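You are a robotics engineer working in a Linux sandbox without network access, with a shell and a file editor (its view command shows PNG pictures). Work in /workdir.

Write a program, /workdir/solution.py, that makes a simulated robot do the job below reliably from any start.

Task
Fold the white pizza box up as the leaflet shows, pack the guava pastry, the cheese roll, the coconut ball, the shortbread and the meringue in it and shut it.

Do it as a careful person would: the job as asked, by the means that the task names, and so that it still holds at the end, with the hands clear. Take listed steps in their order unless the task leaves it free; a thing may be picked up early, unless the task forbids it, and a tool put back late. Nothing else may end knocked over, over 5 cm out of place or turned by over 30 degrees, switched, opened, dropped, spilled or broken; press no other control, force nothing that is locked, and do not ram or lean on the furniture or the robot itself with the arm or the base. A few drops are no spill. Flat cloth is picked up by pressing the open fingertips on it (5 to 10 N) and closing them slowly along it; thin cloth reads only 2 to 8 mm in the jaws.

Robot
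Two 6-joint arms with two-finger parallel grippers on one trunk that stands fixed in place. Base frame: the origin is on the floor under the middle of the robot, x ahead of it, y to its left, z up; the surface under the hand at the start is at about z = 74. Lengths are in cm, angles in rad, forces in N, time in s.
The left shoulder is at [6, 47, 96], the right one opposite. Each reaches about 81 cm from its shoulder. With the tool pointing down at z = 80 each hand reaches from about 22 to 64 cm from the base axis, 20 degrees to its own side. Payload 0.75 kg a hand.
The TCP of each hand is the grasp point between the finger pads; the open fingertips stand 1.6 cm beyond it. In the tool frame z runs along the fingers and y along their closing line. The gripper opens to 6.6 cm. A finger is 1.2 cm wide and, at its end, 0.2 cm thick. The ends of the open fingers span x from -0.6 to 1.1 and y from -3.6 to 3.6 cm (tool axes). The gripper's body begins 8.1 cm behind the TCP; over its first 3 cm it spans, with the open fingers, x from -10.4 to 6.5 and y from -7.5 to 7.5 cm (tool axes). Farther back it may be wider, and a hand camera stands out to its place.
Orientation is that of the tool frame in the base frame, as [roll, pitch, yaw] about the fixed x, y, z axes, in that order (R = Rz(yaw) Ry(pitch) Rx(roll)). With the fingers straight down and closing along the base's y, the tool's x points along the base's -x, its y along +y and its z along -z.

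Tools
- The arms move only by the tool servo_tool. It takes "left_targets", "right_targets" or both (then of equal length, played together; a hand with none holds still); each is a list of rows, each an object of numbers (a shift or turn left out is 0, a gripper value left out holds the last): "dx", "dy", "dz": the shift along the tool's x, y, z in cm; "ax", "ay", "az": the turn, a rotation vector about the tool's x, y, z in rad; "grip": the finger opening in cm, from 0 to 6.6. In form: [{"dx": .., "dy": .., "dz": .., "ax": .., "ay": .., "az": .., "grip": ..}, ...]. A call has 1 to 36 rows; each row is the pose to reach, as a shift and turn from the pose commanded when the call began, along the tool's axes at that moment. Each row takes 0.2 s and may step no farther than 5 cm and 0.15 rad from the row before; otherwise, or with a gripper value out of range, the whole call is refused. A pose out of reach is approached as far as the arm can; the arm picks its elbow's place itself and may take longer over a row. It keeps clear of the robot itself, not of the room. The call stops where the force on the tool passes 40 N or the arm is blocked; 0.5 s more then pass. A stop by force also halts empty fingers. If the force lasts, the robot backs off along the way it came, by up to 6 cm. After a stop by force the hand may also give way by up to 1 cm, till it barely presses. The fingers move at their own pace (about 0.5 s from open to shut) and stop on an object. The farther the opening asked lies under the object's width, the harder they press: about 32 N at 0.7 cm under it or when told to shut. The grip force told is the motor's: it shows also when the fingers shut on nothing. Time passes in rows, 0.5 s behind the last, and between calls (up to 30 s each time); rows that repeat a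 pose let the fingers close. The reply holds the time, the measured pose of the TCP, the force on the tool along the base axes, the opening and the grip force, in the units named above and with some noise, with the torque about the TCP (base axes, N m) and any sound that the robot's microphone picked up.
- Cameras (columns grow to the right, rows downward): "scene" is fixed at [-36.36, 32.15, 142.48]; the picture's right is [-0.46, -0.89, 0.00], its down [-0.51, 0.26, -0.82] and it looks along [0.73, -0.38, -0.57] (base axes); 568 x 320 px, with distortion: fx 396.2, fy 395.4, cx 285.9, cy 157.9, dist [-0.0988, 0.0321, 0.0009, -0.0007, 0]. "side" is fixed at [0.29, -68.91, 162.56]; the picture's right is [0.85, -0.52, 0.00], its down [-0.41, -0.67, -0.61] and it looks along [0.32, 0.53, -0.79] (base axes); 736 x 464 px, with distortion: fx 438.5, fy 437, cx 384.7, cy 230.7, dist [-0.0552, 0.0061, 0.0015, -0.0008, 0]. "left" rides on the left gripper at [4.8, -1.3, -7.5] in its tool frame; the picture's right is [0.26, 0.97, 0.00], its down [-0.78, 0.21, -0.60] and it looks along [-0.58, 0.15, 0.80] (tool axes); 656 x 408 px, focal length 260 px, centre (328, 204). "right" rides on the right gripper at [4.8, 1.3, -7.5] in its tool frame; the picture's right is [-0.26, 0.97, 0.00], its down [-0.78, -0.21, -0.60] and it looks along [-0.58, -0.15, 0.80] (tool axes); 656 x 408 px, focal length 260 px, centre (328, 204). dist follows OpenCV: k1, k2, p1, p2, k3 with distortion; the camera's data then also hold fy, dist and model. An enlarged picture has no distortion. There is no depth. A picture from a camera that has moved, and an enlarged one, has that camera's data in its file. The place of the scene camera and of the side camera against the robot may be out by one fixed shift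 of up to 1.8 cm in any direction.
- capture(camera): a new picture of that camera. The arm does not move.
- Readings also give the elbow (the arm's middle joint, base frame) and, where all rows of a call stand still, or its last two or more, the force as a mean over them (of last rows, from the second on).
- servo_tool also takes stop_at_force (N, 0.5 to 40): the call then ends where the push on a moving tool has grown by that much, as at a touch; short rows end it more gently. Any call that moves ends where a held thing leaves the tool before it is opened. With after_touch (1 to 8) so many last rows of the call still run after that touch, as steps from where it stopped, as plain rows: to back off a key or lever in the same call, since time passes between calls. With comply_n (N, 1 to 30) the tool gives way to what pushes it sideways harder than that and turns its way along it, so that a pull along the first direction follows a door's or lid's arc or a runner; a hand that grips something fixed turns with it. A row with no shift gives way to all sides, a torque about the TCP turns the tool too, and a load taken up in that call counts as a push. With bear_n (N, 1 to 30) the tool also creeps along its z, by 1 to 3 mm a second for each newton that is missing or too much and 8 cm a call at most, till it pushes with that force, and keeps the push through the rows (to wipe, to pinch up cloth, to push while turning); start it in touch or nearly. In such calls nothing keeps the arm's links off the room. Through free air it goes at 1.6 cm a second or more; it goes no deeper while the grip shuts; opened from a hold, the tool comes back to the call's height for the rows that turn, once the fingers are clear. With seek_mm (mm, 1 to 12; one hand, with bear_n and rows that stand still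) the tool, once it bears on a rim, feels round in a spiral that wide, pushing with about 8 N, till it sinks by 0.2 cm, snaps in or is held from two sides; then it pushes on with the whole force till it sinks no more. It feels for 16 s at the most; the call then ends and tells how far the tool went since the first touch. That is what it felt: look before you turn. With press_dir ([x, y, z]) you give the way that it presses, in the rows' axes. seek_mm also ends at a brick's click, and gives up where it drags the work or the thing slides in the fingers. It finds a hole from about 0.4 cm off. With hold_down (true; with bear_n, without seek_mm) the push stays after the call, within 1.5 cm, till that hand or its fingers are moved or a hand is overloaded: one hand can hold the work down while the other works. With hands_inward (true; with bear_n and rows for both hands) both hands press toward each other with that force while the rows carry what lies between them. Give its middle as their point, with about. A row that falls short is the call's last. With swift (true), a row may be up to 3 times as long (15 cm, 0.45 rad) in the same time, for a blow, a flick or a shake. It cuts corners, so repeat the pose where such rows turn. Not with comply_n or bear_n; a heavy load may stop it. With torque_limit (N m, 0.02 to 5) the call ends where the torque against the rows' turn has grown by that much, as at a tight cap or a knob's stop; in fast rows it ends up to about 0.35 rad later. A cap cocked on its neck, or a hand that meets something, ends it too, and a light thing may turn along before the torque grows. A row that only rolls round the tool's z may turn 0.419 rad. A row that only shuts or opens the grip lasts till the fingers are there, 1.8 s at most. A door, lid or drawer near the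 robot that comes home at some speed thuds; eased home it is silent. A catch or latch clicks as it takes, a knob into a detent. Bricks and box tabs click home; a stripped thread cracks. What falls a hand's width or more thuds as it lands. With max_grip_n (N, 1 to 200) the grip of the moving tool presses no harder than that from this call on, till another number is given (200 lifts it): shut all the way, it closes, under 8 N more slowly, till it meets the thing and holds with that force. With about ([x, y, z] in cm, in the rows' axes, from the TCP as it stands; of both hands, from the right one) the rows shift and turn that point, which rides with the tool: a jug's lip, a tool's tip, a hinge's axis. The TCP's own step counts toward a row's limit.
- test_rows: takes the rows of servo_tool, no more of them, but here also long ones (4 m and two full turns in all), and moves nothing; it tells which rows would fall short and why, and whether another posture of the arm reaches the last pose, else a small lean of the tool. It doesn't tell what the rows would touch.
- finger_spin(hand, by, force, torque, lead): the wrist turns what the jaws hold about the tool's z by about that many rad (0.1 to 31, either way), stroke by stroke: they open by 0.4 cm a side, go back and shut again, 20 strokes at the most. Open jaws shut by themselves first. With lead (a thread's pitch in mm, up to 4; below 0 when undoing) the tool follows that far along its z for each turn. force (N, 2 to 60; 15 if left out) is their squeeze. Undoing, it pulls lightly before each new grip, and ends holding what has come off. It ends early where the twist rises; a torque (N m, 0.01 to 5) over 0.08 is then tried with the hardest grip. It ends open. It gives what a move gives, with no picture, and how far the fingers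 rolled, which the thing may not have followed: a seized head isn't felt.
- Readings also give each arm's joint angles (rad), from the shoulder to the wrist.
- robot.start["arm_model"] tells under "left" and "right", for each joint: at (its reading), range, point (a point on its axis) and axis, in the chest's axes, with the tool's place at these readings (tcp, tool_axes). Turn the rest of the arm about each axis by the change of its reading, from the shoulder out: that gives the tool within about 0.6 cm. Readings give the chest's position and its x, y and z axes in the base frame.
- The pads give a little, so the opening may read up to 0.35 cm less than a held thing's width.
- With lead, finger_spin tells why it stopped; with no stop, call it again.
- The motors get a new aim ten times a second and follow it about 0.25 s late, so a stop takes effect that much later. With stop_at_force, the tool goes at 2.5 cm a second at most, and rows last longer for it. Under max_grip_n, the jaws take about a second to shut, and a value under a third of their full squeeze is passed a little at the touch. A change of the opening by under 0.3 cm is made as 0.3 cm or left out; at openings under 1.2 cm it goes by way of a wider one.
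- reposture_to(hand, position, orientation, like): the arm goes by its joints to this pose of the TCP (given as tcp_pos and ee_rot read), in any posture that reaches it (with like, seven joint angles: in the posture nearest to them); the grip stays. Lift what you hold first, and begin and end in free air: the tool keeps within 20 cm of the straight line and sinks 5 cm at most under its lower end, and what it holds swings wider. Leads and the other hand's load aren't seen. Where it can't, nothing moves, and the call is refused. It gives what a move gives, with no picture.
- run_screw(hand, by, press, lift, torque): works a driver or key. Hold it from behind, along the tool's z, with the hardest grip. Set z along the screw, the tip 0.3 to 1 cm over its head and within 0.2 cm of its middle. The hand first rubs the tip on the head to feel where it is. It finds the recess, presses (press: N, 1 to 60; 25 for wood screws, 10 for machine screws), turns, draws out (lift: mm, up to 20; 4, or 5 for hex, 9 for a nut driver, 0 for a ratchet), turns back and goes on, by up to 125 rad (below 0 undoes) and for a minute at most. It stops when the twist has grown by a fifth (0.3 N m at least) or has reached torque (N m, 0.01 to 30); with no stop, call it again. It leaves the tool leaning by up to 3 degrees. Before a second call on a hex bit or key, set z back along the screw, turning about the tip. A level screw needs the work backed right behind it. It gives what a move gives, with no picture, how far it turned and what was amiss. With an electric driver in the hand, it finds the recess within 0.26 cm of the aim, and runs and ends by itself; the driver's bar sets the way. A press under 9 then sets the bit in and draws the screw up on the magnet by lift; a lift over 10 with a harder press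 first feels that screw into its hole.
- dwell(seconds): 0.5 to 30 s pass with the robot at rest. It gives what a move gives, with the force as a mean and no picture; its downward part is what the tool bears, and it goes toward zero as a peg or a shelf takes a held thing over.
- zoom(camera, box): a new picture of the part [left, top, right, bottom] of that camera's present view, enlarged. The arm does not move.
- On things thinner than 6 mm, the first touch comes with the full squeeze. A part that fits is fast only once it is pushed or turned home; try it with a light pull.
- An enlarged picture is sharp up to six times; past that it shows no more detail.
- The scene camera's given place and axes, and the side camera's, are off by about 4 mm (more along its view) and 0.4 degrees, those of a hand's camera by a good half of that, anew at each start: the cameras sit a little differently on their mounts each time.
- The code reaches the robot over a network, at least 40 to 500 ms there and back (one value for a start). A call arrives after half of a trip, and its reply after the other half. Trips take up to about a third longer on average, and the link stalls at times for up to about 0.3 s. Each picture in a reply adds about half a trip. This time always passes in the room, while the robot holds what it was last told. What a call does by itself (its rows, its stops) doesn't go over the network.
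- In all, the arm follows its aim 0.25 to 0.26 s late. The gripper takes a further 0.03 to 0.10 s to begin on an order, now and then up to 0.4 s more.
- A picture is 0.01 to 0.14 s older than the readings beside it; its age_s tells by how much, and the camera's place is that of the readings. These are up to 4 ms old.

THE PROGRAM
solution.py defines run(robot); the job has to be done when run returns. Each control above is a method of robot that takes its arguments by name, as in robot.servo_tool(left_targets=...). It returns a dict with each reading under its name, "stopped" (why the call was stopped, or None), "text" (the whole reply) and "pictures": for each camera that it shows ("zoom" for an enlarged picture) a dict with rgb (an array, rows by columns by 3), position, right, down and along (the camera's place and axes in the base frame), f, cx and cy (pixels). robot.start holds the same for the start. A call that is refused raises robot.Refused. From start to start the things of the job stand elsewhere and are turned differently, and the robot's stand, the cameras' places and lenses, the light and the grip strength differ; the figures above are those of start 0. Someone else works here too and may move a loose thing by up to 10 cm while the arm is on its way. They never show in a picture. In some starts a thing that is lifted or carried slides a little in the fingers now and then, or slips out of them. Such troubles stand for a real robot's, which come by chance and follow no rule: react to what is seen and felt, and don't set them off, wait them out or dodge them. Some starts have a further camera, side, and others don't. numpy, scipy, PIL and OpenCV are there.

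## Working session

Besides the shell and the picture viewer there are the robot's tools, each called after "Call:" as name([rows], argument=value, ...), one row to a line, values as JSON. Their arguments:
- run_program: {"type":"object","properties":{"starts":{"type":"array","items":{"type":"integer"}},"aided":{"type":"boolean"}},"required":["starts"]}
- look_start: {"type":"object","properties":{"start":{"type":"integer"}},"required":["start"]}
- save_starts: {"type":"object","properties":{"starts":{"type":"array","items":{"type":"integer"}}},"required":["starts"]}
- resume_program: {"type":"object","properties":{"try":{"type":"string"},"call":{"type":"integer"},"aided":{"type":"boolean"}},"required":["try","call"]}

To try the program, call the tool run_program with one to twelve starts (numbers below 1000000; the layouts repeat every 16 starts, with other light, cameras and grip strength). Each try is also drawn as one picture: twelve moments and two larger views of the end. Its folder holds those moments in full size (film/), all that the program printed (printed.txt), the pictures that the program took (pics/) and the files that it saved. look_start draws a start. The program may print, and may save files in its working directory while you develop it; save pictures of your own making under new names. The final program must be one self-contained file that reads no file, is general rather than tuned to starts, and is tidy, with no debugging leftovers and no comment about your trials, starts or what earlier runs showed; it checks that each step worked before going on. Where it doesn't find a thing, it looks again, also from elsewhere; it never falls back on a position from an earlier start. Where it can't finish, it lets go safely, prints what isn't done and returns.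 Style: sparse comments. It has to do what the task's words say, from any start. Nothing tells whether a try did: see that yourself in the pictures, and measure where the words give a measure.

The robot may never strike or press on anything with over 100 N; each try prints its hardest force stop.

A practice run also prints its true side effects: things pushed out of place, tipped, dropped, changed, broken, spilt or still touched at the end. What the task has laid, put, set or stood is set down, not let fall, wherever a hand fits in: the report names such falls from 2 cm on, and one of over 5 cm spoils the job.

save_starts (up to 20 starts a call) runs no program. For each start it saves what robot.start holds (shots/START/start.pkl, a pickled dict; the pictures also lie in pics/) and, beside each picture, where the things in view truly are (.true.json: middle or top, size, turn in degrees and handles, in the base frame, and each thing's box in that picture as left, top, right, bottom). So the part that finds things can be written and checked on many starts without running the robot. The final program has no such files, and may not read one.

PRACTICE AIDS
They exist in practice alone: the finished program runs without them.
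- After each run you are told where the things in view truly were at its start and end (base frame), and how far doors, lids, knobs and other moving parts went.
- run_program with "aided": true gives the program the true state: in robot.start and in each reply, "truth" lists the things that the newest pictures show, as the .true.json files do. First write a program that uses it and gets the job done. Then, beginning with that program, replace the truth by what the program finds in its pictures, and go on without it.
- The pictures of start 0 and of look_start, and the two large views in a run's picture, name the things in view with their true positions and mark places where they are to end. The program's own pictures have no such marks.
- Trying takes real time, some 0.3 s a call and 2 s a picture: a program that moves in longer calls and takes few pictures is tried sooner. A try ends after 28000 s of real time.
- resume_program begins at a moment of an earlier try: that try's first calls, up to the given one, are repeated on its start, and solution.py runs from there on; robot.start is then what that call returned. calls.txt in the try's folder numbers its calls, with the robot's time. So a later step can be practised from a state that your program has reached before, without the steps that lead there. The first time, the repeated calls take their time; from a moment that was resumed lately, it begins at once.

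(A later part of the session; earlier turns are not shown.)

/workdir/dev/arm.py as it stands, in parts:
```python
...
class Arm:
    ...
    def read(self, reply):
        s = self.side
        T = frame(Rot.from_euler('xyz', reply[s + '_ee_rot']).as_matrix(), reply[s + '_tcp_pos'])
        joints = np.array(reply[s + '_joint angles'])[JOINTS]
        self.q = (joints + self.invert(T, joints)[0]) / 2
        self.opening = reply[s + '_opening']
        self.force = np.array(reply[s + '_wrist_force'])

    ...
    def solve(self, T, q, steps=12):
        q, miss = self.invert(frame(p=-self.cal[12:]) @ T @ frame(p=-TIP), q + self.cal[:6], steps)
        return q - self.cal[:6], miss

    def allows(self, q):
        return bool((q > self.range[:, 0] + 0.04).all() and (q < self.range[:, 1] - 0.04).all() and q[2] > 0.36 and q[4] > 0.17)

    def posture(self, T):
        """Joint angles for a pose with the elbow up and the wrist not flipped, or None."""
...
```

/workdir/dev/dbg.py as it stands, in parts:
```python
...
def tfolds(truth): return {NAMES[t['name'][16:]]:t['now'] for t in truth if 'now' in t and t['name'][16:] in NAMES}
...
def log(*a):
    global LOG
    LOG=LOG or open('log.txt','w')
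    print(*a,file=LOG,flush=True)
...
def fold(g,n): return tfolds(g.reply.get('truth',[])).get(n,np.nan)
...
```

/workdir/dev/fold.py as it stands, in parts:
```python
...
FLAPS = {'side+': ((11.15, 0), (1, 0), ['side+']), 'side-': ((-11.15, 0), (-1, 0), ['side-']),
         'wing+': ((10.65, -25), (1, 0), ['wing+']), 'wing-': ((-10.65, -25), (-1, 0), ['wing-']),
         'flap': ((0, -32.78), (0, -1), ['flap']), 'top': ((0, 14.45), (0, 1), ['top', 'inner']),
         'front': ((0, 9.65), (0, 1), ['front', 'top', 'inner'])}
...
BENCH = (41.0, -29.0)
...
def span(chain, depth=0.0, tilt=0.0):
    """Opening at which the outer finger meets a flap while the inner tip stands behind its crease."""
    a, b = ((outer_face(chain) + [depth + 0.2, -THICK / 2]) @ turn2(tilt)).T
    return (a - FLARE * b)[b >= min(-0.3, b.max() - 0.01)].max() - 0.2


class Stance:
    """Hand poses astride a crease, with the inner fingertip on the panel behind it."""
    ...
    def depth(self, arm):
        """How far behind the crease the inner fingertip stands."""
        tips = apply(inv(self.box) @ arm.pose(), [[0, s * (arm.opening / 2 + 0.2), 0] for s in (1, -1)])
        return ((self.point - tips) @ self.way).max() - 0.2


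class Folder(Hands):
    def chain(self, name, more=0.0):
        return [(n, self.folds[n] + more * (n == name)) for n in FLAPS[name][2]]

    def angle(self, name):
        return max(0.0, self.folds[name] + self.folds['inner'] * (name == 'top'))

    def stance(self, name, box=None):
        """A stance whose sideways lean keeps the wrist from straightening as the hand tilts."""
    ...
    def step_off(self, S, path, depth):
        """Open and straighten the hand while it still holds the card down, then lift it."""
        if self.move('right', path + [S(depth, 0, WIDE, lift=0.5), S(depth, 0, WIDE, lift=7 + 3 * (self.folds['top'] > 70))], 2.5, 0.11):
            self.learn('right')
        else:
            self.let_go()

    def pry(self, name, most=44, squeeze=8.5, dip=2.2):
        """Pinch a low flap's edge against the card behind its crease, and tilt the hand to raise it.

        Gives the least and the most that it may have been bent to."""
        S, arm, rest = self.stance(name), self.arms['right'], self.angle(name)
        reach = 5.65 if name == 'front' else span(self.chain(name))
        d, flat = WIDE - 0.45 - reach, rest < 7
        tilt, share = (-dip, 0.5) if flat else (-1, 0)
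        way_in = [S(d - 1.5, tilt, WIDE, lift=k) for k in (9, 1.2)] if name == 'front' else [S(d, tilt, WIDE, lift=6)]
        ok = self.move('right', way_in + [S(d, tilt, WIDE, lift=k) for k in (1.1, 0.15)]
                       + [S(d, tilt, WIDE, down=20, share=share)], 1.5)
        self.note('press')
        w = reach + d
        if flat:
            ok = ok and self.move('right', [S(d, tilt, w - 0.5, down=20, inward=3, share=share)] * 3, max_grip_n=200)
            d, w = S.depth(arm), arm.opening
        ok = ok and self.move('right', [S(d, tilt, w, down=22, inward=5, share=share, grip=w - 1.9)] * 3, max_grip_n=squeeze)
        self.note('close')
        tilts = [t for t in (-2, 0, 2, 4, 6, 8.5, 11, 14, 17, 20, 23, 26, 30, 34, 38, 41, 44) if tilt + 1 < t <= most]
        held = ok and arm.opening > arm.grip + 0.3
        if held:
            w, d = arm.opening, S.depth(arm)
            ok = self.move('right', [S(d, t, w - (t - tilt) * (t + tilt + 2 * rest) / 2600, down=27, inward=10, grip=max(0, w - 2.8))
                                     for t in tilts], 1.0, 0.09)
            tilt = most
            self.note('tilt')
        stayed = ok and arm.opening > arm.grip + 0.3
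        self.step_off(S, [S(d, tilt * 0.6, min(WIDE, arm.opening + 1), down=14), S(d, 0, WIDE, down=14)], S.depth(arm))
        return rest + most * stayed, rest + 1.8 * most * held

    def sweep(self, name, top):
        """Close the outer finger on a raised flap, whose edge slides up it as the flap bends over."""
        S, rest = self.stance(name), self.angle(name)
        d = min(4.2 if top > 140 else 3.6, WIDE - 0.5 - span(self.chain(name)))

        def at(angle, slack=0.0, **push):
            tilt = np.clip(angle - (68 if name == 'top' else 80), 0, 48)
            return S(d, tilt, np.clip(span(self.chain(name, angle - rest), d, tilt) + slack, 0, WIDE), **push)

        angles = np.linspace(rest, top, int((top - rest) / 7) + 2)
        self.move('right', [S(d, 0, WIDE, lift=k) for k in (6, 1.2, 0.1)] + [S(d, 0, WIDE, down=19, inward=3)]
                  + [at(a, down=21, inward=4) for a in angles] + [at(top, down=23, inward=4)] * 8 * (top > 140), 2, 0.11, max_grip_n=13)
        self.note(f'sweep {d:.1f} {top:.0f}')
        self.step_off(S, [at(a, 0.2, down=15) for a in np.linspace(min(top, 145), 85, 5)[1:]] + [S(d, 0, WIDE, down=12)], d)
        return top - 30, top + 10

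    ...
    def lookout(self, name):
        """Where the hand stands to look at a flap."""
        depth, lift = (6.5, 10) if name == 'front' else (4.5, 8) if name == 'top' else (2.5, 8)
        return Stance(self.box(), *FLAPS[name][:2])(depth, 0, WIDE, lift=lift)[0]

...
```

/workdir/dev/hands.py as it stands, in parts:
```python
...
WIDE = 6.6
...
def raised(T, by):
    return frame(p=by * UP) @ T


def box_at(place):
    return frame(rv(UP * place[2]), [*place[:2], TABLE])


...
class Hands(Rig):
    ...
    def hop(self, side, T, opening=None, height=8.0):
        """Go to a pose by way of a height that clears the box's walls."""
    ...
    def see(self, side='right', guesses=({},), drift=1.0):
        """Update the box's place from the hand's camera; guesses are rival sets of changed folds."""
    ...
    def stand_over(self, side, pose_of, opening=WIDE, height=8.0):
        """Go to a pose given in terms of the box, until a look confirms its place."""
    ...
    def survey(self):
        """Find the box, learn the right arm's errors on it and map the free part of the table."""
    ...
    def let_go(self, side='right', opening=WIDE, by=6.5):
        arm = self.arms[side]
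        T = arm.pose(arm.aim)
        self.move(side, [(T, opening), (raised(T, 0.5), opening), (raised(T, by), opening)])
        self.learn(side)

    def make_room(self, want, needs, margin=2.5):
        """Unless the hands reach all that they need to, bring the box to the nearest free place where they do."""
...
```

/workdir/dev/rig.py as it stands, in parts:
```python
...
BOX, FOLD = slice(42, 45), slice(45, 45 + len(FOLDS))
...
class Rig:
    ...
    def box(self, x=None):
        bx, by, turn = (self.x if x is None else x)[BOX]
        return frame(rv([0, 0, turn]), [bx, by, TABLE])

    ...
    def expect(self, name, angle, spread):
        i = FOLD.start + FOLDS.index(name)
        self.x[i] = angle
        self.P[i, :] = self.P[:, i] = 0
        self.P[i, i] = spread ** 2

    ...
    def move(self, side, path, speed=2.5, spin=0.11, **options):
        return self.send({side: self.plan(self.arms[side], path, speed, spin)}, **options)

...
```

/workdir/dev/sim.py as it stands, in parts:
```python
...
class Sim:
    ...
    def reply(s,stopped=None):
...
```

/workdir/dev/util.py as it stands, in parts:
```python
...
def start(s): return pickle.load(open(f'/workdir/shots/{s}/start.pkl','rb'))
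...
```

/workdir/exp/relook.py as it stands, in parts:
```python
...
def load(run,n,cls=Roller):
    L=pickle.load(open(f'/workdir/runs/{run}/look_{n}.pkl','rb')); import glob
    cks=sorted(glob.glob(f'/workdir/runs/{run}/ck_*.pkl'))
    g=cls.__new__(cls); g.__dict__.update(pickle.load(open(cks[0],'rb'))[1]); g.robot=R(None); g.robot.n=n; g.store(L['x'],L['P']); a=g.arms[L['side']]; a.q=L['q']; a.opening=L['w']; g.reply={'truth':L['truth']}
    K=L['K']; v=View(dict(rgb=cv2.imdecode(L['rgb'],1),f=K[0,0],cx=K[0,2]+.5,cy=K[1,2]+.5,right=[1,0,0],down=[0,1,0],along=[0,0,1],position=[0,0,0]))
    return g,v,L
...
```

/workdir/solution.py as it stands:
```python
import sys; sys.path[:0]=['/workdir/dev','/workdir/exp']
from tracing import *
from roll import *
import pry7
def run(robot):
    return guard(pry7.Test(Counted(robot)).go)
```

```bash
cd /workdir
python - <<'E'
s=open('dev/fold.py').read()
a=s.index("    def pry(self"); b=s.index("    def sweep(self")
s=s[:a]+'''    def seat(self, S, reach):
        """Slide the outer fingertip along the table to a flat flap's edge, and rock until the inner one bears."""
        def at(clear, dip, lift=0.0, **push):
            return S(WIDE - reach - clear, -dip, WIDE, lift + max(0, 7 * np.radians(dip) - THICK), **push)

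        ok = self.move('right', [at(0.5, 3.8, k) for k in (6, 1.2, 0.15)] + [at(0.5, 3.8, down=8, share=1)]
                       + [at(k, 3.8, down=8, inward=5, share=1) for k in (0.1, -0.35)], 1.5)
        axis = S.box[:3, :3] @ np.cross(S.way, UP)
        for dip in np.arange(3.0, -1.5, -0.35):
            ok = ok and self.move('right', [at(-0.35, dip, down=17, inward=2, share=0.5)])
            self.note('seat')
            if not ok or axis @ self.reply['right_ft_torque'] < -0.05:
                break
        return ok, -dip

    def pry(self, name, most=44, squeeze=5.0):
        """Pinch a low flap's edge against the card behind its crease, and tilt the hand to raise it.

        Gives the least and the most that it may have been bent to."""
        S, arm, rest = self.stance(name), self.arms['right'], self.angle(name)
        reach = 5.65 if name == 'front' else span(self.chain(name))
        d, tilt = WIDE - 0.45 - reach, -1.0
        if rest < 6 and name != 'front':
            ok, tilt = self.seat(S, reach)
            d, w = WIDE - reach + 0.35, WIDE - 0.1
        else:
            way_in = [S(d - 1.5, tilt, WIDE, lift=k) for k in (9, 1.2)] if name == 'front' else [S(d, tilt, WIDE, lift=6)]
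            ok = self.move('right', way_in + [S(d, tilt, WIDE, lift=k) for k in (1.1, 0.15)] + [S(d, tilt, WIDE, down=17)], 1.5)
            w = reach + d
        lift = max(0, -7 * np.radians(tilt) - THICK)
        ok = ok and self.move('right', [S(d, tilt, w, lift, down=17, inward=2, share=0.5, grip=w - 1.9)] * 3, max_grip_n=squeeze)
        self.note('close')
        tilts = [t for t in (-1, 0.5, 2, 4, 6, 8.5, 11, 14, 17, 20, 23, 26, 30, 34, 38, 41, 44) if tilt + 0.5 < t <= most]
        held = ok and arm.opening > arm.grip + 0.3
        if held:
            w, d = arm.opening, S.depth(arm)
            ok = self.move('right', [S(d, t, w - t * (t + 2 * rest) / 2400, down=20, inward=8, grip=max(0, w - 2.8))
                                     for t in tilts], 1.0, 0.09)
            tilt = tilts[-1]
            self.note('tilt')
        stayed = ok and arm.opening > arm.grip + 0.3
        d = S.depth(arm)
        self.step_off(S, [S(d, tilt * 0.6, min(WIDE, arm.opening + 1), down=12), S(d, 0, WIDE, down=12)], d)
        return rest + most * stayed, rest + 1.8 * most * held

'''+s[b:]
open('dev/fold.py','w').write(s)
E
cat > exp/pry6.py <<'E'
from roll import *
from dbg import log,tfolds,tbox
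class Test(Roller):
    def note(s,tag,side='right'):
        if tag=='seat': s.out.append('%.2f'%(s.box()[:3,:3]@np.cross([*FLAPS[s.name][1],0],UP)@s.reply['right_ft_torque'])+('!' if s.reply['stopped'] else ''))
        if tag in('close','tilt'): s.out.append(f'[w{s.arms[side].opening:.2f} f{tfolds(s.reply["truth"]).get(s.name,99):.0f} F{np.linalg.norm(s.arms[side].force):.0f}'+('!' if s.reply['stopped'] else '')+']')
    def trial(self,name):
        self.name=name
        def needs(box):
            S=self.stance(name,box); first=S(1.5,-2,WIDE)
            return [('right',first[0]),('right',raised(first[0],7))]+[('right',S(2,t,5)[0]) for t in(17,22,27,32,44)]
        if not self.make_room(BENCH,needs): return log('TRIAL no room',name)
        for G in(5,5,7):
            self.stand_over('right',lambda:self.lookout(name)); lean=self.stance(name).lean
            self.out=[]
            try: self.pry(name,44,G)
            except OutOfReach as e: log('TRIAL',name,e,self.x[BOX],lean); return self.let_go()
            a=tfolds(self.reply['truth'])
            log('TRIAL',name,G,'lean',lean,*self.out,'rest',[round(a.get(n,99)) for n in FLAPS[name][2]])
            for n in FLAPS[name][2]: self.expect(n,a.get(n,0),3)
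            self.hop('right',self.lookout(name),WIDE,7); self.see(drift=1.5)
            if self.angle(name)>3: break
    def go(self):
        self.out=[]; self.survey()
        for i,n in enumerate(('side+','wing+','flap','wing-','side-','top')): self.trial(n)
E
sed -i 's/pry7/pry6/g' solution.py; python -c "import solution"; cat > /tmp/f.py <<'E'
import sys; sys.path[:0]=['/workdir/dev']
from roll import *
import pickle
st=pickle.load(open('/workdir/shots/11/start.pkl','rb')); a=Arm('right',st)
S=Stance(box_at([37.5,-28,np.radians(10)]),*FLAPS['wing+'][:2],lean=-15)
q=a.posture(S(2,0,6)[0])
for t in range(0,48,3):
    q,m=a.solve(S(2,t,5)[0],q); print(t,q.round(2),round(m,3),a.allows(q), a.posture(S(2,t,5)[0]) is not None)
print(a.range)
E
python /tmp/f.py
```

```text
0 [-0.07  0.7   1.57 -0.    0.87 -1.82] 0.0 True True
3 [-0.08  0.67  1.62  0.02  0.8  -1.84] 0.0 True True
6 [-0.08  0.64  1.68  0.04  0.72 -1.86] 0.0 True True
9 [-0.09  0.62  1.73  0.07  0.64 -1.89] 0.0 True True
12 [-0.1   0.59  1.78  0.1   0.57 -1.93] 0.0 True True
15 [-0.11  0.57  1.83  0.15  0.49 -1.98] 0.0 True True
18 [-0.09  0.55  1.89  0.1   0.39 -1.92] 0.001 True True
21 [-0.06  0.53  1.95 -0.08  0.28 -1.72] 0.0 True True
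24 [-0.03  0.51  2.01 -0.46  0.2  -1.31] 0.0 True True
27 [-0.    0.51  2.05 -1.12  0.18 -0.62] 0.0 True True
30 [ 0.01  0.5   2.09 -1.64  0.18 -0.08] 0.001 True True
33 [ 0.    0.5   2.13 -2.1   0.19  0.39] 0.0 True True
36 [-0.    0.5   2.17 -2.43  0.24  0.73] 0.0 True True
39 [-0.01  0.5   2.2  -2.65  0.31  0.95] 0.0 True False
42 [-0.01  0.51  2.24 -2.78  0.39  1.09] 0.0 True False
45 [-0.02  0.52  2.26 -2.87  0.47  1.18] 0.002 True False
[[-3.05433  3.05433]
 [-1.81514  1.22173]
 [ 0.03491  3.10669]
 [-3.05433  3.05433]
 [-1.8326   2.19911]
 [-3.05433  3.05433]]
```

```bash
cd /workdir; wc -l dev/*.py; cat solution.py
```

```text
   20 dev/an1.py
   38 dev/an2.py
   19 dev/an3.py
    9 dev/an4.py
  116 dev/arm.py
   29 dev/base0.py
  112 dev/dbg.py
   42 dev/fingerfit.py
   37 dev/fit0.py
  230 dev/fold.py
  243 dev/hands.py
   20 dev/lay.py
  192 dev/model.py
  298 dev/rig.py
  100 dev/roll.py
   49 dev/scene.py
   16 dev/sheet.py
  143 dev/sim.py
   23 dev/tracing.py
   29 dev/util.py
 1765 total
import sys; sys.path[:0]=['/workdir/dev','/workdir/exp']
from tracing import *
from roll import *
import pry6
def run(robot):
    return guard(pry6.Test(Counted(robot)).go)
```

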